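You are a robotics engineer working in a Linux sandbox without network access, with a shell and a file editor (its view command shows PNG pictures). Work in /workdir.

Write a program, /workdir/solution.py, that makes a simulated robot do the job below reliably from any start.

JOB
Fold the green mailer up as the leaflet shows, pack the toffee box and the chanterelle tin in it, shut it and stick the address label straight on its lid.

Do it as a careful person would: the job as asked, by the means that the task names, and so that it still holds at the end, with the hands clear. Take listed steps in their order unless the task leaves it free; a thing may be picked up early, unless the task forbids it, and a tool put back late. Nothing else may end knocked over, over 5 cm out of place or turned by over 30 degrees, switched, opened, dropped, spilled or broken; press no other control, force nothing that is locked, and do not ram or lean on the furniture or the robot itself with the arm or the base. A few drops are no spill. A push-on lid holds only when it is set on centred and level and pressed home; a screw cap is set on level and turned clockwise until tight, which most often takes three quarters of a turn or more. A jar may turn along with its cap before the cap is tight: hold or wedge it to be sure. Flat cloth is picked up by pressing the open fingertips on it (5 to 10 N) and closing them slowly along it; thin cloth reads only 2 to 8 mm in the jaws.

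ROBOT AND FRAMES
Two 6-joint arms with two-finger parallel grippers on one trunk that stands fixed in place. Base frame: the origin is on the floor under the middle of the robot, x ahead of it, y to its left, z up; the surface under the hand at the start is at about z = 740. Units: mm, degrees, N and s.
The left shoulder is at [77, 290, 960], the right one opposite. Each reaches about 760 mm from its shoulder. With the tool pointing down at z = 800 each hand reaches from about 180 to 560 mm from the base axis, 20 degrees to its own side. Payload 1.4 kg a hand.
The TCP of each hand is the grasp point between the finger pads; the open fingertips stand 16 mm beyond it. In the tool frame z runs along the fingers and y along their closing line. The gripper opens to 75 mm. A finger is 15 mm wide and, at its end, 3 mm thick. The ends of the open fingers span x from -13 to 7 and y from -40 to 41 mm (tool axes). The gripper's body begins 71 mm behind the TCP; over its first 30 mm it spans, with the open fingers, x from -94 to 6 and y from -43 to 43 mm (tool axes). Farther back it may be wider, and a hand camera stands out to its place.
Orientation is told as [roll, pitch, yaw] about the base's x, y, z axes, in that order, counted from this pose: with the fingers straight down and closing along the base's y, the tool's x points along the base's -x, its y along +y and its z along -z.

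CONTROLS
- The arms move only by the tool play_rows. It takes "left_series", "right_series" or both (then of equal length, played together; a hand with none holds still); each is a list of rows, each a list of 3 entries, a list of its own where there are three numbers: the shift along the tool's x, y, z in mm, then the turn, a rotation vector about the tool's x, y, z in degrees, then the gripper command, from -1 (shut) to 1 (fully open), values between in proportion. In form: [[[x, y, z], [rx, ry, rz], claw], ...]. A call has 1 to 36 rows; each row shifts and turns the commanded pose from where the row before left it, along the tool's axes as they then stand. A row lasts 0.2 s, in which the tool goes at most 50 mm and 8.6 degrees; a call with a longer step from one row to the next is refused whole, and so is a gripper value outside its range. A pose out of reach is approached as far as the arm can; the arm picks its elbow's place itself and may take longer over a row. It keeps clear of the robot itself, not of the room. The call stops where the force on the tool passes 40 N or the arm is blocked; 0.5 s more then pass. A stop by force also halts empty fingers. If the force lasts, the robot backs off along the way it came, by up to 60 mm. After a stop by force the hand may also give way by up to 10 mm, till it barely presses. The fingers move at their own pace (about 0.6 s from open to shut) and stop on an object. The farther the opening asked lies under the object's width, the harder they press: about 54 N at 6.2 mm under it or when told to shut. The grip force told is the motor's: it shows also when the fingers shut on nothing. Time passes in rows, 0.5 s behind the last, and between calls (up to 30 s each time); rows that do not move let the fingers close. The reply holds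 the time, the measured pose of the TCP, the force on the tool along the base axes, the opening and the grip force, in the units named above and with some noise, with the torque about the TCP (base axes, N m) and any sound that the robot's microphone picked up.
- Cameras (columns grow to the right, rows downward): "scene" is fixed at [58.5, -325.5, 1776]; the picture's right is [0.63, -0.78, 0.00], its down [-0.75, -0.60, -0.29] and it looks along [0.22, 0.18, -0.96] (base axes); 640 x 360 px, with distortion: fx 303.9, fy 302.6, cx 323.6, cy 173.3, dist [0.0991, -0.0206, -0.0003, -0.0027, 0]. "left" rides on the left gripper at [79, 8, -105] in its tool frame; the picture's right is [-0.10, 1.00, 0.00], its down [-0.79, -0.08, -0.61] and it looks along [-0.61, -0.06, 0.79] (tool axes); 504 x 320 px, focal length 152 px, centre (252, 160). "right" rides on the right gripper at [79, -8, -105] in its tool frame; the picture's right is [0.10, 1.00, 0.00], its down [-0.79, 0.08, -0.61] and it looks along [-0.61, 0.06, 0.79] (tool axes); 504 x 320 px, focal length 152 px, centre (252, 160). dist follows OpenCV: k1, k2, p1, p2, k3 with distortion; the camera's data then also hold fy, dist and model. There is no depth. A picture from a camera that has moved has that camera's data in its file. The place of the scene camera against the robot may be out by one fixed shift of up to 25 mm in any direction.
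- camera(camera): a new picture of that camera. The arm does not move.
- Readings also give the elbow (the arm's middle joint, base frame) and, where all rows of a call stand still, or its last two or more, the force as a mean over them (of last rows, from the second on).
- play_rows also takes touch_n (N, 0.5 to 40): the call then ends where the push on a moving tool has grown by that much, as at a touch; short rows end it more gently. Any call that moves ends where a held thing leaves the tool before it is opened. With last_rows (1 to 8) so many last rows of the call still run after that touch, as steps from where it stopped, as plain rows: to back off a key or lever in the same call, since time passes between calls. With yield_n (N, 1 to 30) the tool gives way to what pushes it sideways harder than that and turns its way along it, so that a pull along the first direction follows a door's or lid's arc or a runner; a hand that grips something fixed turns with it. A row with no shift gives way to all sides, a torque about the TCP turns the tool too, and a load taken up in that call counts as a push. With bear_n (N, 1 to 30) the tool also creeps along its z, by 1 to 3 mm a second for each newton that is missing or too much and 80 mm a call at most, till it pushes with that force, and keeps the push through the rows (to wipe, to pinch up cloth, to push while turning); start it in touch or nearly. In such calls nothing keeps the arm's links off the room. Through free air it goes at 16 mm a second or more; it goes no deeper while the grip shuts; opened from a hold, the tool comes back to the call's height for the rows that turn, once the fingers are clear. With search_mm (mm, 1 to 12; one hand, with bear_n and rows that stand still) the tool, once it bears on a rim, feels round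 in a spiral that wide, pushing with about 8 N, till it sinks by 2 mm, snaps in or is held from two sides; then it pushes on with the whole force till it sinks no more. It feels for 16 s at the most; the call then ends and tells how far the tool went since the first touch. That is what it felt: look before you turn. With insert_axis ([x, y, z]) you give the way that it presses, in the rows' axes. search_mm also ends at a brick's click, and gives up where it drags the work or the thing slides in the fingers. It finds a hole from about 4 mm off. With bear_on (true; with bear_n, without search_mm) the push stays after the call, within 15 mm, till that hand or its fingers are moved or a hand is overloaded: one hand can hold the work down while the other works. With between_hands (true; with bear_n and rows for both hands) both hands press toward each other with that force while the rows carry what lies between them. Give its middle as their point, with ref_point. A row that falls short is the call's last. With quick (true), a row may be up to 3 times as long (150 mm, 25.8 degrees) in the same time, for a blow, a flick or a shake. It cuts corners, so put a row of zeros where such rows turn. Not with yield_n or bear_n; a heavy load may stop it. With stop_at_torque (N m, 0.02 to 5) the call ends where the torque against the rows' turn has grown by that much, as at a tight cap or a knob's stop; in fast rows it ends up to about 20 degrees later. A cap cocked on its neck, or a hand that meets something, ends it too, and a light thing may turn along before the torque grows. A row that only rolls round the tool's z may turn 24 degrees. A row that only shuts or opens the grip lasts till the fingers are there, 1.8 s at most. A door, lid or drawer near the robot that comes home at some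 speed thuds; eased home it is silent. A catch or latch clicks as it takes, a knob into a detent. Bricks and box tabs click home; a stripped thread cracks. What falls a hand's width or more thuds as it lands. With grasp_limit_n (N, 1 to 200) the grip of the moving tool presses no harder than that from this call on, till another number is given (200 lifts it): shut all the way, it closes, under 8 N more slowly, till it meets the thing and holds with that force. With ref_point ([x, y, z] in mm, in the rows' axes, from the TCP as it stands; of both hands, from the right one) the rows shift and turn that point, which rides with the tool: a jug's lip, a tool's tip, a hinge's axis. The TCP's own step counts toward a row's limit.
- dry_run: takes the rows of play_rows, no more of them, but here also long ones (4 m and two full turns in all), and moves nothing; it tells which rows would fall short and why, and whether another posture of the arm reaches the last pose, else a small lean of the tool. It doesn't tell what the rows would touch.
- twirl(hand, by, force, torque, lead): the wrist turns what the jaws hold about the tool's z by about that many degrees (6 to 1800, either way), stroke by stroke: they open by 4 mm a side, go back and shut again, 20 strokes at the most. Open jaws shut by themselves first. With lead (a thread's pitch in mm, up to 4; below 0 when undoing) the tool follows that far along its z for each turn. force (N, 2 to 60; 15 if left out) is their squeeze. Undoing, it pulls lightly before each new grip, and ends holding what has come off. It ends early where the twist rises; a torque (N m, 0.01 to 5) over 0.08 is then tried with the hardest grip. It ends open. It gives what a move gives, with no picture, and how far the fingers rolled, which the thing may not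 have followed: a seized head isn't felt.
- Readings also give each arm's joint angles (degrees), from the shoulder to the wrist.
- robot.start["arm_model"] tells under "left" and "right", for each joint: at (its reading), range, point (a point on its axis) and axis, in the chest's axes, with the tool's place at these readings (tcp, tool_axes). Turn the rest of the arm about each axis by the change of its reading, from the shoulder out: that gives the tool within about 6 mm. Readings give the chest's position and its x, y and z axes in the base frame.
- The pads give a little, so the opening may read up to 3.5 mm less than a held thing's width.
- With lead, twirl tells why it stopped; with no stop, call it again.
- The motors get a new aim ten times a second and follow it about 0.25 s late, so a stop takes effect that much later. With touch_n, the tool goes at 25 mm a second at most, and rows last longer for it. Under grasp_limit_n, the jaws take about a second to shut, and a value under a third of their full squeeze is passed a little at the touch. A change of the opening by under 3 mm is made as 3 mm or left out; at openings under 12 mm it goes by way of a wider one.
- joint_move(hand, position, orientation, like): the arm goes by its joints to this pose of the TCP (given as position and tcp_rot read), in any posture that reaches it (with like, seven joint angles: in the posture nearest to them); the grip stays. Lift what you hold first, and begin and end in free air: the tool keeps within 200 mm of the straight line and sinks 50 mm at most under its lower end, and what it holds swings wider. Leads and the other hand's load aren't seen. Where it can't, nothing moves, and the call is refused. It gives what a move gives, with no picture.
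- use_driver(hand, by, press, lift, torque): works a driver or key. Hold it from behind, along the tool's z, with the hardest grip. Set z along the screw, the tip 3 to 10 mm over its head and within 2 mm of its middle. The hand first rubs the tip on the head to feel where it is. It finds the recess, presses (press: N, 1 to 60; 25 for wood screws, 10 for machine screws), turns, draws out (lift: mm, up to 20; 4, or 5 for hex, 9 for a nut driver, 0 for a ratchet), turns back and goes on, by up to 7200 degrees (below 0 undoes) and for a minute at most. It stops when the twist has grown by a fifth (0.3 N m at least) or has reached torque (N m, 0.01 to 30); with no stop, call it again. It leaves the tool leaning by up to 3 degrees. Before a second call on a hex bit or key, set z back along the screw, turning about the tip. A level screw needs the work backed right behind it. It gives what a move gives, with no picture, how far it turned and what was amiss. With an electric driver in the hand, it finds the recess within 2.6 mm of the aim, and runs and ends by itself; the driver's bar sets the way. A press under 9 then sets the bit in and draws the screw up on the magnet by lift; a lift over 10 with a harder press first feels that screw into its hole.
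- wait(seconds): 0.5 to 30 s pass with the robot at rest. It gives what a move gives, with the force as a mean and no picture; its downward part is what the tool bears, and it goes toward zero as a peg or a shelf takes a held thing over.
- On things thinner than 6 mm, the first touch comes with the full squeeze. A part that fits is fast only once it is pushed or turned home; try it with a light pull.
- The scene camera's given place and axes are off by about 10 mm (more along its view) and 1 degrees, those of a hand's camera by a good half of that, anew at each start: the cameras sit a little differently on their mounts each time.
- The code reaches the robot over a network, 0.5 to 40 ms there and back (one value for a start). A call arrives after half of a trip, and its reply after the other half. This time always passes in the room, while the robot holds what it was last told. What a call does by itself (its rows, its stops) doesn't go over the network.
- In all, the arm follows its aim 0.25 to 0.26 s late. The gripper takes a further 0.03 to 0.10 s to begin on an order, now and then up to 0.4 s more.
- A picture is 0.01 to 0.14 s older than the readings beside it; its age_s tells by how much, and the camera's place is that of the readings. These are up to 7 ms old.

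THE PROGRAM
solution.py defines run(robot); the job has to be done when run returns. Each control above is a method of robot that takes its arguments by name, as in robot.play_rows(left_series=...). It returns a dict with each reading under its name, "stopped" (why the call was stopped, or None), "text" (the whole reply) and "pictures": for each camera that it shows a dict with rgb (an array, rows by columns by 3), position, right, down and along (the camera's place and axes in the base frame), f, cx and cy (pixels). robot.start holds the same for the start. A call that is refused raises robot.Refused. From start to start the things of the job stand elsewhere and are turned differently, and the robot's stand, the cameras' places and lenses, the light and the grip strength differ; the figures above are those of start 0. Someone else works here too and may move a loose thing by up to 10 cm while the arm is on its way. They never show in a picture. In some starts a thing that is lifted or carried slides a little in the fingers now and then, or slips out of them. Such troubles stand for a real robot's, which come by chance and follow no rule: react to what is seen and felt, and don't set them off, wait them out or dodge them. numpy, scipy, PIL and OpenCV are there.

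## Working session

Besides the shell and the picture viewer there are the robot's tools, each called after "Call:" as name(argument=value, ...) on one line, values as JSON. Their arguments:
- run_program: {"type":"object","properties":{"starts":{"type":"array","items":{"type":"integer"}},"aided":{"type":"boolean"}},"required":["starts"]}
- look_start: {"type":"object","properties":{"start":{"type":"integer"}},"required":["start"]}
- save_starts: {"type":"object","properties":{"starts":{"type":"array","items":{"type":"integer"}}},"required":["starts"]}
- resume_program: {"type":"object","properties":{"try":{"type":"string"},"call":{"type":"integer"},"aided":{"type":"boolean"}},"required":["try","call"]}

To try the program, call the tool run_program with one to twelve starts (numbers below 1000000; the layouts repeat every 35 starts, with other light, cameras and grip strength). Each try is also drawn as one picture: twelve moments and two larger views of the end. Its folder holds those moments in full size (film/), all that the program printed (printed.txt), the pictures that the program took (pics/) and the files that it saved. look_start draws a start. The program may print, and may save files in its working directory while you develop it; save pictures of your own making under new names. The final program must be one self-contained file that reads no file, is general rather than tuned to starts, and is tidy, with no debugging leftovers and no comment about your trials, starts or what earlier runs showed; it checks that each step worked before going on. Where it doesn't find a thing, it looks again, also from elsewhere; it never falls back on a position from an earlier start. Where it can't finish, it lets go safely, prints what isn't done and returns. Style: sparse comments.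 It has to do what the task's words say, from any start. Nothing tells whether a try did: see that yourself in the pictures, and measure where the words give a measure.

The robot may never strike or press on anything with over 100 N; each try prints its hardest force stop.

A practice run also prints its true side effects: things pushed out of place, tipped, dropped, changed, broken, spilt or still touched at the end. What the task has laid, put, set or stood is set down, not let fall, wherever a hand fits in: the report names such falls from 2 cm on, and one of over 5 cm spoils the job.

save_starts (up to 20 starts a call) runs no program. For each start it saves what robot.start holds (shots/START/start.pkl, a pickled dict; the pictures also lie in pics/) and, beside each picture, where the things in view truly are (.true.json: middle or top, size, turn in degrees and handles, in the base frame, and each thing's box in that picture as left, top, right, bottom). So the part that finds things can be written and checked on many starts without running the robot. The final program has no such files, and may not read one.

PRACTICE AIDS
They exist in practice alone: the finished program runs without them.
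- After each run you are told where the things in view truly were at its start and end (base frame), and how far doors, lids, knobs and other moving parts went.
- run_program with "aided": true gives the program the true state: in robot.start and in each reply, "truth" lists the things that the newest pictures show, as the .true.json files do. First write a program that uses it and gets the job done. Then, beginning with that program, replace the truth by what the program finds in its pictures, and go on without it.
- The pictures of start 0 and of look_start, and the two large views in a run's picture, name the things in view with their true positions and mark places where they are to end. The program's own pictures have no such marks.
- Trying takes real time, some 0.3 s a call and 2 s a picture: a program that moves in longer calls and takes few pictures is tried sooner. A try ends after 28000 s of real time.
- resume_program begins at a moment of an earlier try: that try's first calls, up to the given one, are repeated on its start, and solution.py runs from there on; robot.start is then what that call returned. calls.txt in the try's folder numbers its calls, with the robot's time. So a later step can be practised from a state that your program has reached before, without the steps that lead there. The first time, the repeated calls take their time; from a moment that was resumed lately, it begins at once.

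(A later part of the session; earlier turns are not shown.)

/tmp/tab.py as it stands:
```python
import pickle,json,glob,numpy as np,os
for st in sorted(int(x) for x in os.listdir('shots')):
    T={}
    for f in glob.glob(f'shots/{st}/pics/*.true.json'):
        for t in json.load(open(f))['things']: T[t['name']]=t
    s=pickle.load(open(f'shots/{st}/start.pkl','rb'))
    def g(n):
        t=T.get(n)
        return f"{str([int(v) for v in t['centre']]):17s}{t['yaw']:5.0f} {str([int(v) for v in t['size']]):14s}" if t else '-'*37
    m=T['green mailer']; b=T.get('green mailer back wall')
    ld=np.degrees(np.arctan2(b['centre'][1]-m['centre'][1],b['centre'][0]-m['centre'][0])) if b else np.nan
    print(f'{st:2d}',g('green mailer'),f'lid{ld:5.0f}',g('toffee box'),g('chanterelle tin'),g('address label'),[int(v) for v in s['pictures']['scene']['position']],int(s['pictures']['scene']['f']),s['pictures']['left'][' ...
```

```bash
cd /workdir; cat dev/geo.py; cat dev/s2.py; cat dev/s3.py; cat dev/s4.py; cat solution.py
```

```text
exec(open('/workdir/dev/st.py').read())
import cv2
def _P():
    P={'base':(None,None,None,[(-56.5,-93),(56.5,-93),(56.5,93),(-56.5,93)])}
    P['fw']=('base',(-56.5,0),(0,1),[(-56.5,-90),(-117.5,-90),(-117.5,90),(-56.5,90)])
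    P['bw']=('base',(56.5,0),(0,-1),[(56.5,-90),(117.5,-90),(117.5,90),(56.5,90)])
    P['l']=('bw',(117.5,0),(0,-1),[(117.5,-82.5),(228,-82.5),(228,82.5),(117.5,82.5)])
    P['tf']=('l',(228,0),(0,-1),[(228,-78),(263,-78),(275,-73),(280,-61),(280,61),(275,73),(263,78),(228,78)])
    for n,s in (('l',1),('r',-1)):
        m=lambda L:[(a,s*b) for a,b in L]; ear=[(59,90),(59,140),(99,140),(114,115),(114,90)]
        P[n+'fe']=('fw',(0,s*90),(s,0),m([(-a,b) for a,b in ear])); P[n+'be']=('bw',(0,s*90),(s,0),m(ear))
        P[n+'lw']=('l',(0,s*82.5),(s,0),m([(120,83),(123,95),(130,107),(145,122),(163,132),(201,132),(218,83)]))
        P[n+'ow']=('base',(0,s*93),(s,0),m([(-57.5,93),(57.5,93),(57.5,154),(-57.5,154)]))
        P[n+'wt']=(n+'ow',(0,s*154),(s,0),m([(-53.5,154),(53.5,154),(53.5,161),(-53.5,161)]))
        P[n+'iw']=(n+'wt',(0,s*161),(s,0),m([(-53.5,161),(53.5,161),(53.5,221),(-53.5,221)]))
    return P
PAN=_P()
def poses(a):
    X={'base':(np.eye(3),V(0,0,1.5))}
    for k,(par,o,ax,_) in PAN.items():
        if par:
            R,t=X[par]; r=rot([*ax,0],a.get(k,0)+1e-9); o=V(*o,0); X[k]=(R@r,R@(o-r@o)+t)
    return X
def _seg(a,b,s=4): a,b=V(*a),V(*b); n=int(np.linalg.norm(b-a)/s)+2; return a+(b-a)*np.linspace(0,1,n)[:,None]
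def grip(gap=0):
    out={'tip':[],'fing':[],'plate':[],'cyl':[],'cam':[]}
    for z in np.arange(16,-58,-4.):
        x0=np.interp(-z,[-16,-4,15,41,53],[-3.5,-13,-30,-52,-91]); t=np.interp(-z,[-16,0,20,40,57],[2,6,11,19,28])
        for s in(1,-1):
            for y in (gap/2,gap/2+t): out['tip' if z>5 else 'fing'].append(_seg((x0,s*y,z),(7,s*y,z)))
    for z in (-62,-76,-90):
        c=[(-94,-48,z),(8,-48,z),(8,48,z),(-94,48,z)]
        out['plate']+=[_seg(c[i],c[i-1]) for i in range(4)]
    for z in range(-90,-230,-10): out['cyl'].append(np.array([(-43+30*cosd(t),30*sind(t),z) for t in range(0,360,15)]))
    out['cam']+=[_seg((0,y,-117),(80,y,-117)) for y in(-8,8)]+[V(86+i,j,-114+k)[None] for i in(-14,0,14) for j in(-22,0,22) for k in(-14,0,14)]
    return {k:np.vstack(v) for k,v in out.items()}
_G={}
def cloud(p,R,gap=0):
    g=_G.setdefault(round(gap),None) or _G.__setitem__(round(gap),grip(gap)) or _G[round(gap)]
    return {k:v@R.T+p for k,v in g.items()}
def pdist(Q,poly):
    A=np.array(poly,float);B=np.roll(A,-1,0);E=B-A;D=Q[:,None,:2]-A
    t=np.clip((D*E).sum(2)/(E*E).sum(1),0,1); d=np.linalg.norm(D-t[...,None]*E,axis=2).min(1)
    c=E[:,0]*D[...,1]-E[:,1]*D[...,0]; ins=(c>=0).all(1)|(c<=0).all(1)
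    return np.hypot(np.where(ins,0,d),Q[:,2])-1.5
def clear(M,a,p,R,gap=0,skip=(),lim=15):
    C=cloud(M.R.T@(p-M.c),M.R.T@R,gap); X=poses(a); out={}
    for part,Q in C.items():
        if part!='tip' and part!='fing' and Q[:,2].min()<lim: out[part+':table']=round(Q[:,2].min())
        for k,(Rk,t) in X.items():
            if k in skip and part in('tip','fing'): continue
            dd=pdist((Q-t)@Rk,PAN[k][3]).min()
            if dd<lim: out[part+':'+k]=round(dd)
    return out
def between(a,b,ga=0,gb=0):
    from scipy.spatial import cKDTree
    A=np.vstack(list(cloud(*a[:2],ga).values()));B=np.vstack(list(cloud(*b[:2],gb).values())); return round(cKDTree(A).query(B)[0].min())
_st=pickle.load(open('/workdir/shots/10/start.pkl','rb')); KIN={h:Kin(_st,h) for h in('left','right')}
def chk(M,a,h,at,R,gap=0,skip=(),other=None,tag='',pt=TIP):
    p=M.P(*at)-R@pt; q,m,j=KIN[h].ik(p,R)
    print(tag,h[0],V(*at).round(),'ik',round(m),'J%d'%j,clear(M,a,p,R,gap,skip),'' if other is None else f'hands {between((p,R),other,gap,other[2])}')
    return p,R,gap
def ori(h,pitch,lean,yaw=0):
    """pitch: tip leads away from the robot; lean: tip leads toward the other hand; yaw>0: camera swings outward"""
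    s=1 if h=='left' else -1
    z=V(np.tan(np.radians(pitch)),-s*np.tan(np.radians(lean)),-1); z/=np.linalg.norm(z)
    return Rot.align_vectors([z],[V(0,0,-1)])[0].as_matrix()@rpy([0,0,-s*yaw])
exec(open('/workdir/dev/geo.py').read())
def nudge2(d,h,o,e,L,key,N=11,top=27,N2=None):
    f=Flap(d,h,o,e); a=-12; N2=N if N2 is None else N2
    for rep in range(4):
        mv(d,h,f.P(-L-18,25,a),f.P(-L-7,4,a),f.P(-L-7,0,a,0,-5),f.P(-L-2,0,a,3,-5),f.P(-L-2,0,a,N,-5),step=12)
        A=lambda th,N=None:f.P(-2-L*cosd(th),L*sind(th)+2,min(a,-2-th),np.interp(L*sind(th),[6,30],[N0,N2]) if N is None else N); N0=N
        n=int(L*np.radians(top)/4)
        mv(d,h,*[A(t) for t in np.linspace(0,top,n+1)[1:]]); st(d,h,MF(d),'nudge')
        if T(d)[key]>15: d.wait(3); mv(d,h,A(18,N2*.6),A(9,N2*.3),A(4,0),f.P(-L-18,15,a),step=12); st(d,h,MF(d),'rel'); return
        mv(d,h,f.P(-L-5,25,a))
def step2(d):
    d.pic('scene'); M=MF(d); v=M.R[:,0]; hf='left' if v[1]<0 else 'right'; hb=OTHER[hf]
    U=-30*np.sign(M.R[0,1])
    d.play({hf:d.jpath(hf,*Flap(d,hf,M.P(-56.5,U,0),v).P(-80,60,-5)),hb:d.jpath(hb,*Flap(d,hb,M.P(18,U,0),-v).P(0,60,45))})
    f=hold(d,hb,M.P(18,U,0),-v,45); M=MF(d)
    nudge2(d,hf,M.P(-56.5,U,0),v,61,'fw')
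    M=MF(d); b=Flap(d,hf,M.P(-56.5,U,0),v)
    mv(d,hf,b.P(-78,15,35),b.P(-68,2,35),b.P(-56,2,35),step=15); st(d,hf,M,'under')
    mv(d,hf,*[b.A(t,52,35,4) for t in (20,40,60,80,100,120,135,148)],step=15); st(d,hf,M,'over'); d.wait(8)
    mv(d,hf,b.A(120,52,35,2),b.A(95,52,35),b.A(70,55,35),b.P(-50,90,20),step=20); st(d,hf,M,'off')
    mv(d,hb,f.P(0,3,45),f.P(-10,50,45))
    d.play({hb:chain(d,hb,[Flap(d,hb,M.P(228,U,0),-v).P(-75,60,-5)]),hf:chain(d,hf,[b.P(40,90,15)])})
    d.pic('scene'); d.mark('back'); back(d)
def back(d):
    M=MF(d); v=M.R[:,0]; hf='left' if v[1]<0 else 'right'; hb=OTHER[hf];U=-30*np.sign(M.R[0,1])
    f=hold(d,hf,M.P(170,U,0),v,45); M=MF(d)
    nudge2(d,hb,M.P(228,U,0),-v,52,'tf')
    mv(d,hf,f.P(0,3,45),f.P(0,40,45),f.P(-150,60,15)); M=MF(d)
    f=hold(d,hf,M.P(-12,U,0),v,15); M=MF(d)
    M=MF(d); b=Flap(d,hb,M.P(56.5,U,0),-v)
    mv(d,hb,b.P(-240,15,35),b.P(-230,2,35),b.P(-214,2,35),step=15); st(d,hb,M,'under')
    mv(d,hb,*[b.A(*k) for k in ((15,210,35,1),(30,205,45,1),(45,200,60,1),(60,185,63,1),(72,130,63,2),(78,80,58,3),(85,46,55,5))],step=20); st(d,hb,M); d.mark('over'); over(d)
def over(d):
    M=MF(d); v=M.R[:,0]; hf='left' if v[1]<0 else 'right'; hb=OTHER[hf];U=-30*np.sign(M.R[0,1]); b=Flap(d,hb,M.P(56.5,U,0),-v); f=Flap(d,hf,M.P(-12,U,0),v)
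    for th,r,lean,N in ((105,44,50,7),(120,44,48,9),(135,44,45,11),(146,44,45,13),(155,44,45,16),(163,44,45,19)):
        mv(d,hb,b.A(th,r,lean,N),step=20); st(d,hb,M,th)
    d.pic('scene','roof'); d.wait(10); st(d,hb,M)
    mv(d,hb,b.A(140,46,45,6),b.A(120,48,48,3),b.A(95,48,52),b.A(70,48,58),b.P(-90,35,55),step=20); st(d,hb,M,'off')
    mv(d,hf,f.P(0,3,15),f.P(0,100,15)); d.pic('scene','back'); d.wait(20); st(d,hf,M); d.mark('turn')
exec(open('/workdir/dev/s2.py').read())
SG={'left':1,'right':-1}
def gp(gap): return gap/37.5-1
def PM(d,h,M,at,o,F=(0,0,0),g=-1):
    """at and F in the mailer frame with u toward the hand's own side"""
    m=V(1,SG[h],1); return W(d,h,M.P(*(V(*at)*m)),M.R@ori(h,*o),M.R@(V(*F)*m),g)
def tm(d,h,M,tag=''):
    print(f'[{d.n}]',tag,h[0],'tip',(tipM(d,h,M)*V(1,SG[h],1)).round(),'F',(M.R.T@d.F(h)*V(1,SG[h],1)).round(),'gap',d.last[h+'_finger_gap'],d.ang())
def pinch(d,h,M,v=-61):
    o=(0,40,90)
    d.play({h:d.jpath(h,*PM(d,h,M,(v,80,85),o,g=gp(36)))})
    mv(d,h,PM(d,h,M,(v,45,29),o,g=gp(36)),step=15); mv(d,h,PM(d,h,M,(v,45,29),o)); 
    mv(d,h,PM(d,h,M,(-56.5,45,29),o,(0,0,-5))); tm(d,h,M,'pinch')
def turn(d):
    M=MF(d); h='right'; o='left'
    d.jgo(o,V(330,300,900),rpy([0,-20,-20]))
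    mv(d,h,up(d,h,60)); p,R,g=PM(d,h,M,(-61,80,130),(0,40,90),g=gp(36))
    mv(d,h,(V(300,-170,930),rpy([0,-40,10]),-1),(p,R,g))
    pinch(d,h,M)
    ws=[]
    for t in np.linspace(0,1,7)[1:]:
        N=Frame(M.c[:2]*(1-t)+V(430,-50)*t,-180+90*t); ws.append(PM(d,h,N,(-56.5,45,29),(0,40,90),(0,0,-3)))
    mv(d,h,*ws,step=15,ang=5); mv(d,h,PM(d,h,N,(-56.5,45,29),(0,40,90),(0,0,-8))); d.pic('scene','p2'); tm(d,h,MF(d),'turned'); d.mark('ears')
def ears(d,h):
    for v0,s in((57,-1),(-56.5,1)):
        M=MF(d); o=lambda th:(np.interp(th,[45,120],[15,30]) if s<0 else 30,np.interp(th,[-40,20],[52,45]),0)
        A=lambda th,N=0,r=38:PM(d,h,M,(v0+s*r*sind(th-10),90+r*cosd(th-10),13),o(th),(s*N*cosd(th),-N*sind(th),0))
        t0=int(min(0,T(d).get(h[0]+('be' if s<0 else 'fe'),0)))-22
        d.play({h:d.jpath(h,*PM(d,h,M,(v0-s*(25-t0*.6),175,50),o(t0)))})
        mv(d,h,A(t0-3,0,70),A(t0),step=15); tm(d,h,M,'start')
        mv(d,h,*[A(t,2) for t in np.linspace(t0+15,142,12)],step=15); tm(d,h,M)
        d.wait(6)
        mv(d,h,A(110,1),A(90,0,42),A(70,0,52),PM(d,h,M,(0,150,50),o(90)),step=15); tm(d,h,M,'off')
    d.pic('scene','ears'); d.mark('side'+h)
exec(open('/workdir/dev/s3.py').read())
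def PF(d,h,M,at,o,gap,F=(0,0,0)):
    """at = tip of the inner finger"""
    m=V(1,SG[h],1); return W(d,h,M.P(*(V(*at)*m)),M.R@ori(h,*o),M.R@(V(*F)*m),gp(gap),TIP+V(0,-SG[h]*gap/2,0))
def side(d,h):
    H=OTHER[h]; M=MF(d); s=SG[h]; keep=(*d.cmd[H],-1)
    d.play({h:d.jpath(h,*PM(d,h,M,(0,250,40),(10,35,0)))})
    p,R=d.meas(H); r=rot(M.R[:,0],s*5); o=M.P(0,-s*93,0)
    mv(d,H,W(d,H,o+r@(p+R@TIP-o),r@R,(0,0,2)),step=5,ang=2); tm(d,H,M,'roll')
    mv(d,h,PM(d,h,M,(0,240,6),(10,35,0)),PM(d,h,M,(0,207,5),(10,35,0)),step=12); tm(d,h,M,'under')
    mv(d,H,keep,step=5,ang=2); M=MF(d)
    A=lambda th,o,N,r=105:PM(d,h,M,(0,93+r*cosd(th)+4*sind(th),r*sind(th)-4*cosd(th)),o,(0,-N*sind(th),N*cosd(th)))
    for ks in (((15,(10,35,0),1),(30,(10,40,0),1),(45,(15,50,0),1)),((60,(20,50,0),1),(75,(25,45,0),1),(90,(30,35,0),2))):
        mv(d,h,*[A(*k) for k in ks],step=15); tm(d,h,M,ks[-1][0])
    d.pic('scene','up'); d.mark('roll'+h); roll(d,h)
def roll(d,h):
    M=MF(d)
    B=lambda ph,lean,gap,N=3,r=42:PF(d,h,M,(0,89-r*sind(ph)+5*cosd(ph),61+r*cosd(ph)+5*sind(ph)),(30,lean,0),gap,(0,-N*cosd(ph),-N*sind(ph)))
    for ks in (((0,35,15),(5,33,30),(10,30,45),(15,27,60),(20,24,74),(30,20,74),(45,15,74)),((60,10,74),(75,5,74),(90,0,74),(100,0,74))):
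        mv(d,h,*[B(*k) for k in ks],step=8); tm(d,h,M,ks[-1][0])
    mv(d,h,*[PF(d,h,M,(0,u,z),(30,0,0),74,(0,0,-3)) for u,z in ((50,45),(53,32),(54,20))],step=8); tm(d,h,M)
    Q=lambda gap,z=20,F=0,u=89.5:PM(d,h,M,(0,u,z),(30,0,0),(0,0,-F),g=gp(gap))
    mv(d,h,Q(40)); d.mark('press'+h); press(d,h)
def press(d,h):
    M=MF(d)
    Q=lambda gap,z=20,F=0,u=89.5:PM(d,h,M,(0,u,z),(30,0,0),(0,0,-F),g=gp(gap))
    for gap in (24,18,14,0): mv(d,h,Q(gap)); tm(d,h,M)
    d.wait(1); mv(d,h,Q(40,20,0,89.5),step=5); o=(25,0,0); mv(d,h,PM(d,h,M,(-10,89.5,85),o,g=gp(40))); mv(d,h,PM(d,h,M,(-10,89.5,85),o));  tm(d,h,M,'off')
    mv(d,h,PM(d,h,M,(-10,89.5,64),o),step=8); mv(d,h,PM(d,h,M,(-10,89.5,64),o,(0,0,-20)),step=5); mv(d,h,PM(d,h,M,(-10,89.5,95),o)); tm(d,h,M)
    d.pic('scene','done'); d.mark('done'+h)
exec(open('/workdir/dev/s4.py').read())
def run(robot):
    d=Dev(robot,(45,'doneleft')); d.n=90; d.cmd['left']=d.meas('left'); d.cmd['right']=pickle.load(open('/workdir/runs/046_start10/log.pk','rb'))[4]['cmd']['right'];d.cmd['left']=pickle.load(open('/workdir/runs/046_start10/log.pk','rb'))[4]['cmd']['left']
    M=MF(d); h='left'; H='right'
    o=(30,0,0)
    mv(d,h,PM(d,h,M,(-10,89.5,85),o,g=gp(45))); mv(d,h,PM(d,h,M,(0,89.5,25),o,g=gp(45)),step=15)
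    mv(d,H,(*d.cmd[H][:2],gp(36))); mv(d,H,PM(d,H,M,(-60,90,95),(0,40,90),g=gp(36)),step=15)
    mv(d,h,PM(d,h,M,(0,89.5,25),o)); tm(d,h,M); mv(d,h,PM(d,h,M,(0,89.5,25),o,(0,0,-6))); tm(d,h,M)
    d.play({H:d.jpath(H,*PM(d,H,M,(0,190,90),(10,45,0)))})
    ears(d,H); side(d,H)
```

```bash
cd /workdir; ls runs | tail -15; cat runs/047_start10/printed.txt | cut -c1-260; cat dev/kin.py
```

```text
033_start10
034_start10
035_start10
036_start10
037_start10
038_start10
039_start10
040_start10
041_start10
042_start10
043_start10
044_start10
045_start10
046_start10
047_start10
[95]  l tip [ 0. 90. 25.] F [-1.  0.  0.] gap 8.6 M[443, -55, 744] -88 t1 bw=88 fw=90 lbe=90 lfe=90 liw=92 low=90 lwt=88 l=-39
[96]  l tip [-1. 91. 24.] F [ 2. -2.  5.] gap 8.6 M[443, -55, 744] -88 t2 bw=88 fw=90 lbe=90 lfe=90 liw=92 low=90 lwt=88 l=-39
[99] start r tip [100. 111.  27.] F [ 7.  4. -1.] gap 0.0 M[440, -53, 743] -89 t1 bw=89 fw=90 lbe=90 lfe=90 liw=92 low=90 lwt=88 rbe=-49
[100]  r tip [55. 61. 28.] F [ 0. 10. -3.] gap 0.0 M[448, -36, 742] -84 t0 bw=90 fw=90 lbe=90 lfe=90 liw=92 low=90 lwt=89 rbe=109 rlw=16
[102] off r tip [ 14. 136.  59.] F [ 3. -0. -2.] gap 0.0 M[445, -41, 741] -86 t0 fw=90 lbe=90 lfe=90 liw=92 low=90 lwt=88 rbe=63 rlw=4
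[104] start r tip [-64. 105.  23.] F [-2.  2.  2.] gap 0.0 M[444, -41, 741] -86 t0 bw=90 fw=90 lbe=90 lfe=90 liw=92 low=90 lwt=88 rbe=63 rfe=19
[105]  r tip [-19.  48.  29.] F [ 4.  1. -2.] gap 0.0 M[444, -41, 741] -86 t0 bw=90 fw=90 lbe=90 lfe=90 liw=92 low=90 lwt=88 rbe=63 rfe=144
[107] off r tip [ 15. 135.  61.] F [ 3. -0. -3.] gap 0.0 M[444, -42, 741] -86 t0 fw=90 lbe=90 lfe=90 liw=92 low=90 lwt=88 rbe=50 rfe=84 rlw=4
MARK sideright 108
[110] roll l tip [-0. 91. 25.] F [ 1. -2. -2.] gap 8.6 M[441, -44, 749] -87 t4 bw=90 fw=90 lbe=90 lfe=90 liw=92 low=90 lwt=88 rbe=50
[111] under r tip [ 23. 203.   5.] F [ 3.  8. -1.] gap 0.0 M[443, -30, 744] -86 t2 bw=90 fw=90 lbe=90 lfe=90 liw=92 low=90 lwt=88 rbe=50 riw=2 row=3
[113] 45 r tip [ 11. 158.  82.] F [ 3.  1. -0.] gap 0.0 M[440, -39, 741] -87 t0 fw=90 lbe=90 lfe=90 liw=92 low=90 lwt=88 rbe=50 rfe=84 riw=12 rlw=4
[114] 90 r tip [  8.  84. 123.] F [ 3. -0. -2.] gap 0.0 M[440, -39, 741] -87 t0 bw=90 fw=90 lbe=90 lfe=90 liw=92 low=90 lwt=88 rbe=50 rfe=84 rlw=4
MARK rollright 115
[116] 45 r tip [  9.  86. 100.] F [-3.  1.  1.] gap 74.0 M[440, -40, 741] -87 t0 bw=90 fw=90 lbe=90 lfe=90 liw=92 low=90 lwt=88 rbe=50 rfe=84 rlw=4
[117] 100 r tip [ 5. 75. 70.] F [-5.  2. -0.] gap 74.0 M[440, -40, 741] -87 t0 bw=90 fw=90 lbe=90 lfe=90 liw=92 low=90 lwt=88 rbe=50 rfe=84 rlw=4
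[118]  r tip [ 8. 78. 32.] F [-1. -1.  2.] gap 74.0 M[441, -40, 741] -87 t0 bw=90 fw=90 lbe=90 lfe=90 liw=92 low=90 lwt=88 rbe=50 rfe=84 riw=12
MARK pressright 119
[120]  r tip [14. 74. 36.] F [-1. -0. -1.] gap 24.0 M[441, -40, 741] -87 t0 bw=90 fw=90 lbe=90 lfe=90 liw=92 low=90 lwt=88 rbe=50 rfe=84 rlw=4
[121]  r tip [15. 73. 37.] F [ 0. -0.  1.] gap 18.0 M[441, -40, 741] -87 t0 bw=90 fw=90 lbe=90 lfe=90 liw=92 low=90 lwt=88 rbe=50 rfe=84 rlw=4
[122]  r tip [15. 73. 37.] F [-0. -0. -0.] gap 14.0 M[441, -40, 741] -87 t0 bw=90 fw=90 lbe=90 lfe=90 liw=92 low=90 lwt=88 rbe=50 rfe=84 rlw=4
[123]  r tip [14. 74. 36.] F [ 2. -1. -1.] gap 0.0 M[441, -40, 741] -87 t0 bw=90 fw=90 lbe=90 lfe=90 liw=92 low=90 lwt=88 rbe=50 rfe=84 rlw=4
[127] off r tip [  2.  79. 101.] F [-1.  1. -0.] gap 0.0 M[441, -40, 741] -87 t0 bw=90 fw=90 lbe=90 lfe=90 liw=92 low=90 lwt=88 rbe=50 rfe=84 rlw=4
[130]  r tip [ -0.  80. 111.] F [-3.  2. -1.] gap 0.0 M[441, -41, 741] -87 t0 bw=90 fw=90 lbe=90 lfe=90 liw=92 low=90 lwt=88 rbe=50 rfe=84 rlw=4
MARK doneright 131
import numpy as np
from scipy.spatial.transform import Rotation as Rot
def _rod(a,t):
    K=np.array([[0,-a[2],a[1]],[a[2],0,-a[0]],[-a[1],a[0],0]]); return np.eye(3)+np.sin(t)*K+(1-np.cos(t))*K@K
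class Kin:
    def __init__(s,start,h):
        m=start['arm_model'][h]; c=np.array(start['chest position']); idx=[0,1,3,4,5,6]
        s.q0=np.radians(np.array(m['at'])[idx]); s.lim=np.radians(np.array(m['range'])[idx])
        s.P=np.array(m['point'])[idx]+c; s.A=np.array(m['axis'])[idx]; s.A/=np.linalg.norm(s.A,axis=1)[:,None]
        s.p=np.array(m['tcp'])+c; s.R=Rot.from_matrix(np.array(m['tool_axes']).T).as_matrix()
    def fk(s,q,full=False):
        R=np.eye(3);t=np.zeros(3);P=[];A=[]
        for i in range(6):
            P.append(R@s.P[i]+t);A.append(R@s.A[i])
            Ri=_rod(s.A[i],q[i]-s.q0[i]); t=R@(s.P[i]-Ri@s.P[i])+t; R=R@Ri
        p=R@s.p+t
        return (p,R@s.R,np.array(P),np.array(A)) if full else (p,R@s.R)
    def ik(s,p,R,q=None):
        q=s.q0.copy() if q is None else q.copy()
        for _ in range(60):
            pp,RR,P,A=s.fk(q,True)
            e=np.r_[(p-pp)/200,Rot.from_matrix(R@RR.T).as_rotvec()]
            if np.linalg.norm(e)<1e-4: break
            J=np.r_[np.cross(A,pp-P).T/200,A.T]
            dq=np.linalg.solve(J.T@J+1e-3*np.eye(6),J.T@e); q=q+dq*min(1,0.4/np.abs(dq).max())
        ok=np.linalg.norm(e)<2e-3
        mg=np.degrees(np.minimum(q-s.lim[:,0],s.lim[:,1]-q))
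        return q,(mg.min() if ok else -999),int(mg.argmin())+1
```

```bash
cd /workdir; ls runs/047_start10 runs/047_start10/pics runs/047_start10/film; cat dev/view.py; python3 /tmp/tab.py 2>/dev/null | head -45
```

```text
runs/047_start10:
calls.txt
done_scene.pkl
ears_scene.pkl
film
film.png
log.pk
marks.pk
pics
printed.txt
solution.py
up_scene.pkl

runs/047_start10/film:
00_200s.png
01_210s.png
02_210s.png
03_227s.png
04_243s.png
05_245s.png
06_245s.png
07_254s.png
08_268s.png
09_274s.png
10_274s.png
11_274s.png

runs/047_start10/pics:
142_scene.json
142_scene.png
149_scene.json
149_scene.png
166_scene.json
166_scene.png
import sys,glob,cv2,numpy as np,pickle
# usage: view.py run scale cols item... ; item = file prefix in pics/ or pkl name, optional @x0,y0,x1,y1
run=sys.argv[1]
d=sorted(glob.glob('/workdir/runs/*'))[-1] if run=='last' else glob.glob(f'/workdir/runs/{int(run):03d}_*')[0]
sc=float(sys.argv[2]);cols=int(sys.argv[3]);ims=[]
for it in sys.argv[4:]:
    crop=None
    if '@' in it: it,c=it.split('@');crop=[int(v) for v in c.split(',')]
    fs=sorted(glob.glob(f'{d}/{it}.pkl'),key=lambda f:__import__('os').path.getmtime(f)) or sorted(glob.glob(f'{d}/pics/{it}.png')) or sorted(glob.glob(f'{d}/{it}.png'))
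    for f in fs:
        im=pickle.load(open(f,'rb'))['pic']['rgb'][:,:,::-1] if f.endswith('pkl') else cv2.imread(f)
        if crop: im=im[crop[1]:crop[3],crop[0]:crop[2]]
        im=cv2.resize(im,None,fx=sc,fy=sc,interpolation=cv2.INTER_CUBIC if sc>1 else cv2.INTER_AREA)
        cv2.putText(im,f.split('/')[-1][:-4],(3,14),0,0.5,(0,255,255),1); ims.append(im)
H=max(i.shape[0] for i in ims);W=max(i.shape[1] for i in ims)
out=np.zeros((H*((len(ims)+cols-1)//cols),W*cols,3),np.uint8)
for k,i in enumerate(ims): out[k//cols*H:k//cols*H+i.shape[0],k%cols*W:k%cols*W+i.shape[1]]=i
cv2.imwrite('/tmp/a.png',out);print(d,len(ims),out.shape)
 0 [315, -50, 741]    -88 [186, 113, 3]  lid    2 [475, 174, 749]   -153 [110, 45, 18]  [362, 327, 749]      1 [90, 52, 18]   [268, -418, 815]  -113 [76, 114, 0]   [58, -325, 1776] 303 151.7 959
 1 [400, 17, 741]      14 [186, 113, 3]  lid  104 [461, 317, 749]    -91 [110, 45, 18]  [305, 362, 749]   -100 [90, 52, 18]   [240, -363, 815]  -107 [76, 114, 0]   [-529, -881, 2031] 493 151.7 960
 2 [548, -29, 741]    120 [186, 113, 3]  lid -150 [450, 341, 749]    -72 [110, 45, 18]  [338, 261, 749]   -165 [90, 52, 18]   [485, -396, 815]   -53 [76, 114, 0]   [229, -1068, 1532] 493 151.7 959
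 3 [444, -81, 741]    -67 [186, 113, 3]  lid   23 [459, 329, 749]     -9 [110, 45, 18]  [511, 172, 749]   -112 [90, 52, 18]   [464, -414, 815]   -82 [76, 114, 0]   [79, -1312, 1891] 493 151.7 960
 4 [455, 11, 741]    -105 [186, 113, 3]  lid  nan [608, 248, 749]   -173 [110, 45, 18]  [395, 333, 749]    -52 [90, 52, 18]   [598, -357, 815]   -74 [76, 114, 0]   [245, 714, 1924] 458 151.7 960
 5 [397, 9, 741]     -145 [186, 113, 3]  lid  -54 [573, 321, 749]     46 [110, 45, 18]  [404, 250, 749]   -150 [90, 52, 18]   [403, -365, 815]  -118 [76, 114, 0]   [295, 641, 1458] 404 151.7 960
 6 [507, 142, 741]   -164 [186, 113, 3]  lid  -74 [558, 404, 749]   -133 [110, 45, 18]  [369, 421, 749]   -119 [90, 52, 18]   [399, -291, 815]   -70 [76, 114, 0]   [192, -563, 1518] 350 151.7 960
 7 [465, -100, 741]   -86 [186, 113, 3]  lid    4 [620, 238, 749]    -25 [110, 45, 18]  [416, 262, 749]   -162 [90, 52, 18]   [392, -425, 815]  -105 [76, 114, 0]   [-119, 729, 1675] 493 151.7 960
 8 [393, 36, 741]    -130 [186, 113, 3]  lid  nan [516, 339, 749]    170 [110, 45, 18]  [362, 292, 749]    -56 [90, 52, 18]   [452, -413, 815]  -103 [76, 114, 0]   [341, -707, 1530] 409 151.7 960
 9 [406, 167, 741]    -58 [186, 113, 3]  lid   32 [448, 443, 749]   -116 [110, 45, 18]  [265, 455, 749]   -108 [90, 52, 18]   [361, -348, 815]   -53 [76, 114, 0]   [7, 897, 1854] 467 151.7 959
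10 [448, 16, 741]    -179 [186, 113, 3]  lid  -90 [595, 214, 749]    -37 [110, 45, 18]  [458, 313, 749]    -46 [90, 52, 18]   [569, -438, 815]   -77 [76, 114, 0]   [271, 693, 1374] 362 151.7 960
11 [368, -53, 741]   -170 [186, 113, 3]  lid  -79 [458, 122, 749]   -166 [110, 45, 18]  [310, 124, 749]   -162 [90, 52, 18]   [299, -443, 815]  -107 [76, 114, 0]   [190, 644, 1797] 493 151.7 960
12 [516, 137, 741]    165 [186, 113, 3]  lid -105 [545, 323, 749]   -148 [110, 45, 18]  [365, 365, 749]     71 [90, 52, 18]   [533, -354, 815]   -76 [76, 114, 0]   [441, 824, 1361] 377 151.7 960
13 [358, -89, 741]    -75 [186, 113, 3]  lid   15 [435, 302, 749]    -33 [110, 45, 18]  [321, 255, 749]     86 [90, 52, 18]   [394, -426, 815]   -70 [76, 114, 0]   [157, 664, 1355] 493 151.7 960
14 [463, 39, 741]     -13 [186, 113, 3]  lid   77 [394, 369, 749]     76 [110, 45, 18]  [461, 522, 749]    149 [90, 52, 18]   [345, -230, 815]   -74 [76, 114, 0]   [212, 1038, 1802] 493 151.7 960
15 [386, 220, 741]     42 [186, 113, 3]  lid  132 [600, 389, 749]    117 [110, 45, 18]  [447, 499, 749]    -53 [90, 52, 18]   [372, -274, 815]   -96 [76, 114, 0]   [91, 1129, 1574] 493 151.7 959
16 [571, 8, 741]       84 [186, 113, 3]  lid  174 [544, 350, 749]     96 [110, 45, 18]  [412, 383, 749]    139 [90, 52, 18]   [437, -359, 815]  -123 [76, 114, 0]   [378, -785, 1391] 392 151.7 960
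17 [432, -74, 741]    118 [186, 113, 3]  lid -151 [501, 246, 749]     99 [110, 45, 18]  [377, 292, 749]     -5 [90, 52, 18]   [404, -374, 815]   -83 [76, 114, 0]   [233, -781, 1352] 480 151.7 960
18 [512, 132, 741]     62 [186, 113, 3]  lid  153 [685, 481, 749]    -49 [110, 45, 18]  [531, 426, 749]     10 [90, 52, 18]   [614, -210, 815]   -65 [76, 114, 0]   [-572, 1454, 2230] 493 151.7 960
19 [389, 52, 741]    -116 [186, 113, 3]  lid  nan [443, 344, 749]    -28 [110, 45, 18]  [292, 285, 749]     68 [90, 52, 18]   [361, -477, 815]   -60 [76, 114, 0]   [17, -794, 1368] 402 151.7 960
20 [407, -102, 741]     0 [186, 113, 3]  lid   89 [441, 236, 749]    -38 [110, 45, 18]  [316, 350, 749]     84 [90, 52, 18]   [399, -331, 815]   -88 [76, 114, 0]   [235, -746, 1359] 493 151.7 960
21 [396, 48, 741]      93 [186, 113, 3]  lid -177 [487, 345, 749]    156 [110, 45, 18]  [318, 368, 749]     52 [90, 52, 18]   [234, -234, 815]   -96 [76, 114, 0]   [328, -690, 1412] 475 151.7 960
22 [460, -41, 742]    -87 [186, 113, 3]  lid  nan [387, 278, 749]    112 [110, 45, 18]  [277, 209, 749]     48 [90, 52, 18]   [337, -423, 815]   -93 [76, 114, 0]   [335, 508, 1592] 405 151.7 960
23 [393, -118, 741]  -104 [186, 113, 3]  lid  -13 [485, 296, 749]    -80 [110, 45, 18]  [368, 184, 749]     90 [90, 52, 18]   [516, -381, 815]  -119 [76, 114, 0]   [-113, 1096, 1905] 493 151.7 960
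24 [354, -96, 741]    -92 [186, 113, 3]  lid   -2 [631, 183, 749]     -8 [110, 45, 18]  [513, 121, 749]     71 [90, 52, 18]   [553, -372, 815]   -72 [76, 114, 0]   [160, -569, 1574] 438 151.7 959
25 [322, 131, 741]   -158 [186, 113, 3]  lid  -68 [463, 336, 749]    -64 [110, 45, 18]  [288, 382, 749]    -25 [90, 52, 18]   [314, -314, 815]  -106 [76, 114, 0]   [171, 805, 1372] 491 151.7 960
26 [401, 37, 741]    -155 [186, 113, 3]  lid  -65 [376, 330, 749]    -50 [110, 45, 18]  [258, 207, 749]     10 [90, 52, 18]   [405, -388, 815]   -52 [76, 114, 0]   [-584, -1604, 1990] 493 151.7 959
27 [511, 55, 741]      41 [186, 113, 3]  lid  132 [280, 425, 749]    -58 [110, 45, 18]  [380, 470, 749]    103 [90, 52, 18]   [398, -362, 815]  -126 [76, 114, 0]   [-90, 919, 1784] 493 151.7 960
28 [390, -7, 741]     -85 [186, 113, 3]  lid  nan [438, 402, 749]    180 [110, 45, 18]  [559, 314, 749]     11 [90, 52, 18]   [548, -293, 815]   -81 [76, 114, 0]   [394, -700, 1311] 419 151.7 959
29 [415, 198, 741]   -130 [186, 113, 3]  lid  nan [543, 460, 749]     -8 [110, 45, 18]  [374, 446, 749]   -122 [90, 52, 18]   [376, -217, 815]   -92 [76, 114, 0]   [-232, 1387, 1720] 493 151.7 960
30 [368, -82, 741]    -97 [186, 113, 3]  lid  nan [546, 130, 749]    142 [110, 45, 18]  [299, 189, 749]     34 [90, 52, 18]   [309, -405, 815]  -121 [76, 114, 0]   [72, -834, 1349] 477 151.7 960
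31 [401, 155, 741]   -105 [186, 113, 3]  lid  -15 [585, 331, 749]   -172 [110, 45, 18]  [565, 503, 749]   -173 [90, 52, 18]   [538, -251, 815]   -90 [76, 114, 0]   [57, -1086, 1953] 493 151.7 960
32 [478, 23, 741]      19 [186, 113, 3]  lid  109 [619, 305, 749]    179 [110, 45, 18]  [460, 387, 749]     93 [90, 52, 18]   [372, -348, 815]  -111 [76, 114, 0]   [294, -685, 1526] 365 151.7 960
33 [416, -94, 741]    -79 [186, 113, 3]  lid   11 [608, 235, 749]     98 [110, 45, 18]  [373, 217, 749]     54 [90, 52, 18]   [550, -446, 815]   -69 [76, 114, 0]   [347, -707, 1555] 354 151.7 960
34 [423, 106, 741]    -74 [186, 113, 3]  lid  nan [672, 307, 749]   -172 [110, 45, 18]  [517, 452, 749]    -31 [90, 52, 18]   [597, -203, 815]  -117 [76, 114, 0]   [295, 1029, 1689] 493 151.7 959
35 [315, -50, 741]    -88 [186, 113, 3]  lid    2 [475, 174, 749]   -153 [110, 45, 18]  [362, 327, 749]      1 [90, 52, 18]   [268, -418, 815]  -113 [76, 114, 0]   [302, -848, 1429] 474 151.7 960
36 [400, 17, 741]      14 [186, 113, 3]  lid  104 [461, 317, 749]    -91 [110, 45, 18]  [305, 362, 749]   -100 [90, 52, 18]   [240, -363, 815]  -107 [76, 114, 0]   [-202, 1638, 2215] 493 151.7 960
37 [548, -29, 741]    120 [186, 113, 3]  lid -150 [450, 341, 749]    -72 [110, 45, 18]  [338, 261, 749]   -165 [90, 52, 18]   [485, -396, 815]   -53 [76, 114, 0]   [108, -971, 1628] 493 151.7 960
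70 [315, -50, 741]    -88 [186, 113, 3]  lid  nan [475, 174, 749]   -153 [110, 45, 18]  [362, 327, 749]      1 [90, 52, 18]   [268, -418, 815]  -113 [76, 114, 0]   [294, -634, 1661] 370 151.7 960
71 [400, 17, 741]      14 [186, 113, 3]  lid  104 [461, 317, 749]    -91 [110, 45, 18]  [305, 362, 749]   -100 [90, 52, 18]   [240, -363, 815]  -107 [76, 114, 0]   [159, 712, 1454] 386 151.7 959
```

```bash
cd /workdir; cat > /tmp/e.py <<'E'
exec(open('/workdir/dev/lib.py').read())
for run in ('045','046','047'):
    L=pickle.load(open(f'/workdir/runs/{run}_start10/log.pk','rb'))
    print(run,len(L))
    for i,l in enumerate(L[:14]):
        print(i,l['stopped'],[ (np.array(l[h+'_position'])-l['cmd'][h][0]).round(0) for h in('left','right')])
E
python3 /tmp/e.py; cat runs/046_start10/printed.txt | cut -c1-200;  cat runs/045_start10/printed.txt | cut -c1-200
```

```text
045 21
0 None [array([ 2., -0., -2.]), array([12., 17., 13.])]
1 None [array([6., 2., 3.]), array([12., 17., 13.])]
2 None [array([12.,  1.,  1.]), array([12., 17., 13.])]
3 None [array([ 1.,  1., -1.]), array([12., 17., 13.])]
4 None [array([ 0., -0., -0.]), array([12., 17., 13.])]
5 None [array([ 0., -0., -1.]), array([ 1., -1.,  1.])]
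6 None [array([ 3.,  6., -2.]), array([ 1., -2.,  0.])]
7 None [array([ 2.,  4., -2.]), array([12., 14., 13.])]
8 None [array([ 3.,  2., -2.]), array([12., 14., 13.])]
9 None [array([ 0., -0., -2.]), array([12., 14., 13.])]
10 None [array([ 2., -2.,  3.]), array([12., 14., 13.])]
11 None [array([ 6., -7.,  3.]), array([12., 14., 13.])]
12 None [array([ 4., -7.,  4.]), array([12., 14., 13.])]
13 None [array([ 0., -5.,  1.]), array([12., 14., 13.])]
046 13
0 None [array([-1.,  2.,  0.]), array([15., 16., 16.])]
1 None [array([-1.,  1.,  2.]), array([15., 16., 16.])]
2 None [array([10., -7.,  9.]), array([15., 16., 16.])]
3 None [array([ 24., -14.,  17.]), array([15., 16., 16.])]
4 None [array([ 0.,  0., -0.]), array([15., 16., 16.])]
5 None [array([-1.,  0., -1.]), array([15., 16., 16.])]
6 None [array([ 0.,  1., -0.]), array([15., 16., 16.])]
7 None [array([ 0.,  1., -0.]), array([13., 14., 14.])]
8 None [array([ 0.,  1., -0.]), array([ 9.,  7., 11.])]
9 None [array([ 0.,  1., -0.]), array([ 9.,  7., 11.])]
10 None [array([ 19., -10.,  13.]), array([ 9.,  7., 11.])]
11 None [array([ 19., -10.,  13.]), array([13.,  9.,  3.])]
12 None [array([ 18., -10.,  13.]), array([ 3.,  4., 23.])]
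047 35
0 None [array([-1.,  0., -1.]), array([15., 16., 16.])]
1 None [array([0., 1., 0.]), array([15., 16., 16.])]
2 None [array([ 0.,  1., -0.]), array([13., 14., 14.])]
3 None [array([ 0.,  1., -0.]), array([ 9.,  7., 10.])]
4 None [array([ 0.,  1., -0.]), array([ 9.,  6., 11.])]
5 None [array([ 9., -4.,  6.]), array([ 9.,  6., 11.])]
6 None [array([ 9., -4.,  6.]), array([12., 10.,  3.])]
7 None [array([ 9., -3.,  6.]), array([12., 13.,  8.])]
8 None [array([ 8., -2.,  6.]), array([22., 11., 12.])]
9 None [array([ 5., 10.,  5.]), array([20.,  3., 11.])]
10 None [array([6., 6., 5.]), array([13., 13.,  8.])]
11 None [array([6., 6., 5.]), array([16., 10.,  3.])]
12 None [array([6., 6., 5.]), array([11., 17.,  8.])]
13 None [array([6., 5., 5.]), array([14., 14., 15.])]
  > 87 ['heard: click, click']
[88] 10 l tip [-12.  89.  64.] F [ 1. -0. 12.] gap 0.0 M[440, -54, 742] -90 t0 bw=88 fw=90 lbe=90 lfe=90 liw=98 low=90 lwt=82 rbe=-39 row=1
[89] 22 l tip [-15.  91.  61.] F [-1.  1. 20.] gap 0.0 M[440, -54, 742] -90 t0 bw=88 fw=90 lbe=90 lfe=90 liw=92 low=90 lwt=87 rbe=-39 row=1
[90]  l tip [-10.  90.  85.] F [-1. -0. -3.] gap 0.0 M[440, -54, 742] -90 t0 bw=88 fw=90 lbe=90 lfe=90 liw=92 low=90 lwt=88 l=-39 row=1
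[96]  l tip [-3. 91. 23.] F [ 4. -3. 12.] gap 8.6 M[444, -55, 745] -87 t2 bw=88 fw=90 lbe=90 lfe=90 liw=92 low=90 lwt=88 l=-39
  unreachable right [ 548.5 -237.   800.4] [49.9 -3.2  1.5] -999 4
  > 98 ['right hand out of reach, approached as far as the arm can: row 6 (row 6: joint 4 at its end (1 is at the shoulder); short by 9.0 mm and 1.0 degrees)']
Traceback (most recent call last):
  File "solution.py", line 12, in run
    ears(d,H); side(d,H)
    ~~~~^^^^^
  File "<string>", line 29, in ears
  File "<string>", line 56, in play
RuntimeError: short
[61]  r tip [-58.  44.  27.] F [ 0.  1. 16.] gap 2.1 M[437, -50, 742] -90 t0 bw=81 fw=90 lfe=84 low=1 rbe=-40
[62]  l tip [74. 80. 33.] F [9. 7. 0.] gap 0.0 M[439, -52, 741] -91 t0 bw=92 fw=90 lfe=84 llw=-3 l=-46
[63]  l tip [62. 79. 32.] F [-1.  6.  2.] gap 0.0 M[438, -52, 742] -91 t0 bw=92 fw=90 lfe=84 llw=-2 l=-43
[65]  l tip [ 86. 171.  44.] F [ 4.  0. -1.] gap 0.0 M[439, -53, 742] -92 t0 bw=82 fw=90 lfe=84 rbe=-40
[67] roll r tip [-56.  44.  34.] F [-1.  0.  3.] gap 2.1 M[439, -53, 749] -91 t4 bw=83 fw=91 lfe=84 rbe=-39 row=3 rwt=1
[68] under l tip [  3. 213.   3.] F [0. 4. 1.] gap 0.0 M[440, -55, 748] -91 t4 bw=83 fw=91 lfe=84 rbe=-39 row=3 rwt=1
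[70] 45 l tip [  3. 170.  72.] F [ 5.  1. -2.] gap 0.0 M[439, -56, 741] -91 t0 bw=83 fw=90 lfe=84 liw=13 low=30 lwt=20 rbe=-39 row=1 rwt=1
[71] 90 l tip [  0.  92. 106.] F [ 2. -1. -0.] gap 0.0 M[439, -56, 742] -91 t0 bw=82 fw=90 lfe=89 liw=11 low=81 lwt=16 rbe=-39 row=1 rwt=1
MARK rollleft 72
[73] 45 l tip [ 2. 94. 88.] F [-4.  4.  2.] gap 74.0 M[439, -56, 741] -91 t0 bw=82 fw=90 lfe=90 liw=18 low=90 lwt=31 rbe=-39 row=1 rwt=1
[74] 100 l tip [ 0. 83. 58.] F [-3.  4.  2.] gap 74.0 M[439, -56, 741] -91 t0 bw=82 fw=90 lfe=90 liw=26 low=90 lwt=74 l=-39 row=1 rwt=1
[75]  l tip [-1. 88. 20.] F [-2.  2.  2.] gap 74.1 M[439, -56, 741] -91 t0 bw=83 fw=90 lfe=90 liw=55 low=90 lwt=85 rbe=-39 row=1 rwt=1
MARK pressleft 76
[77]  l tip [ 1. 85. 21.] F [ 1. -1. -0.] gap 24.4 M[439, -56, 742] -91 t0 bw=84 fw=90 lfe=89 liw=72 low=89 lwt=89 rbe=-39 row=1 rwt=1
[78]  l tip [ 0. 88. 22.] F [ 1. -2.  2.] gap 17.5 M[439, -56, 741] -91 t0 bw=84 fw=90 lfe=90 liw=90 low=90 lwt=78 rbe=-39 row=1 rwt=1
  > 79 ['stopped in row 1 (right hand): the force on the tool passed its limit at 40 N (the readings are from after the stop); the commanded pose is now the measured one']
[79]  l tip [-0. 92. 22.] F [-2.  2. -0.] gap 14.1 M[440, -52, 743] -90 t1 bw=84 fw=89 lfe=90 liw=104 low=90 lwt=75 rbe=-39 row=1 rwt=1
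[80]  l tip [-0. 92. 20.] F [0. 1. 3.] gap 10.3 M[440, -54, 742] -90 t0 bw=84 fw=89 lfe=90 liw=102 low=90 lwt=78 rbe=-39 row=1 rwt=1
[81]  l tip [-0. 92. 20.] F [-2.  1.  2.] gap 8.6 M[440, -54, 742] -90 t0 bw=84 fw=89 lfe=90 liw=102 low=90 lwt=79 rbe=-39 row=1 rwt=1
[84] off l tip [-41.  85. 100.] F [ 4. -2. -3.] gap 69.8 M[440, -54, 742] -90 t0 bw=84 fw=90 lfe=90 liw=101 low=90 lwt=78 rbe=-39 row=1 rwt=1
MARK doneleft 85
```

```bash
cd /workdir
ls runs/*/*left.pkl runs/*/*right.pkl | tail -30; python3 - <<'E'
import cv2,numpy as np
ims=[cv2.imread(f'/workdir/shots/{s}/pics/000_{c}.png') if True else None for s,c in((10,'left'),(3,'right'),(20,'left'),(33,'right'))]
print([None if i is None else i.shape for i in ims])
E
ls shots/10 shots/10/*
```

```text
runs/017_start28/a_left.pkl
runs/017_start28/b_left.pkl
runs/018_start28/a_right.pkl
runs/019_start10/a_left.pkl
runs/019_start10/b_left.pkl
runs/022_start10/b_left.pkl
runs/023_start10/b_left.pkl
runs/024_start10/b_left.pkl
runs/025_start10/t0_left.pkl
runs/025_start10/t10_left.pkl
runs/025_start10/t12_left.pkl
runs/025_start10/t14_left.pkl
runs/025_start10/t16_left.pkl
runs/025_start10/t18_left.pkl
runs/025_start10/t6_left.pkl
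runs/026_start10/b_left.pkl
runs/027_start10/b_left.pkl
runs/029_start10/b_left.pkl
runs/031_start10/tf_right.pkl
runs/033_start10/up_left.pkl
runs/033_start10/up_right.pkl
runs/034_start10/o0_right.pkl
runs/035_start10/o0_right.pkl
runs/035_start10/o1_right.pkl
runs/040_start10/done_left.pkl
runs/041_start10/done_left.pkl
runs/043_start10/done_left.pkl
runs/044_start10/done_left.pkl
runs/044_start10/pinch_left.pkl
runs/044_start10/press_left.pkl
[(320, 504, 3), (320, 504, 3), (320, 504, 3), (320, 504, 3)]
shots/10/start.pkl

shots/10:
pics
start.pkl

shots/10/pics:
000_left.json
000_left.png
000_left.true.json
000_right.json
000_right.png
000_right.true.json
000_scene.json
000_scene.png
000_scene.true.json
```

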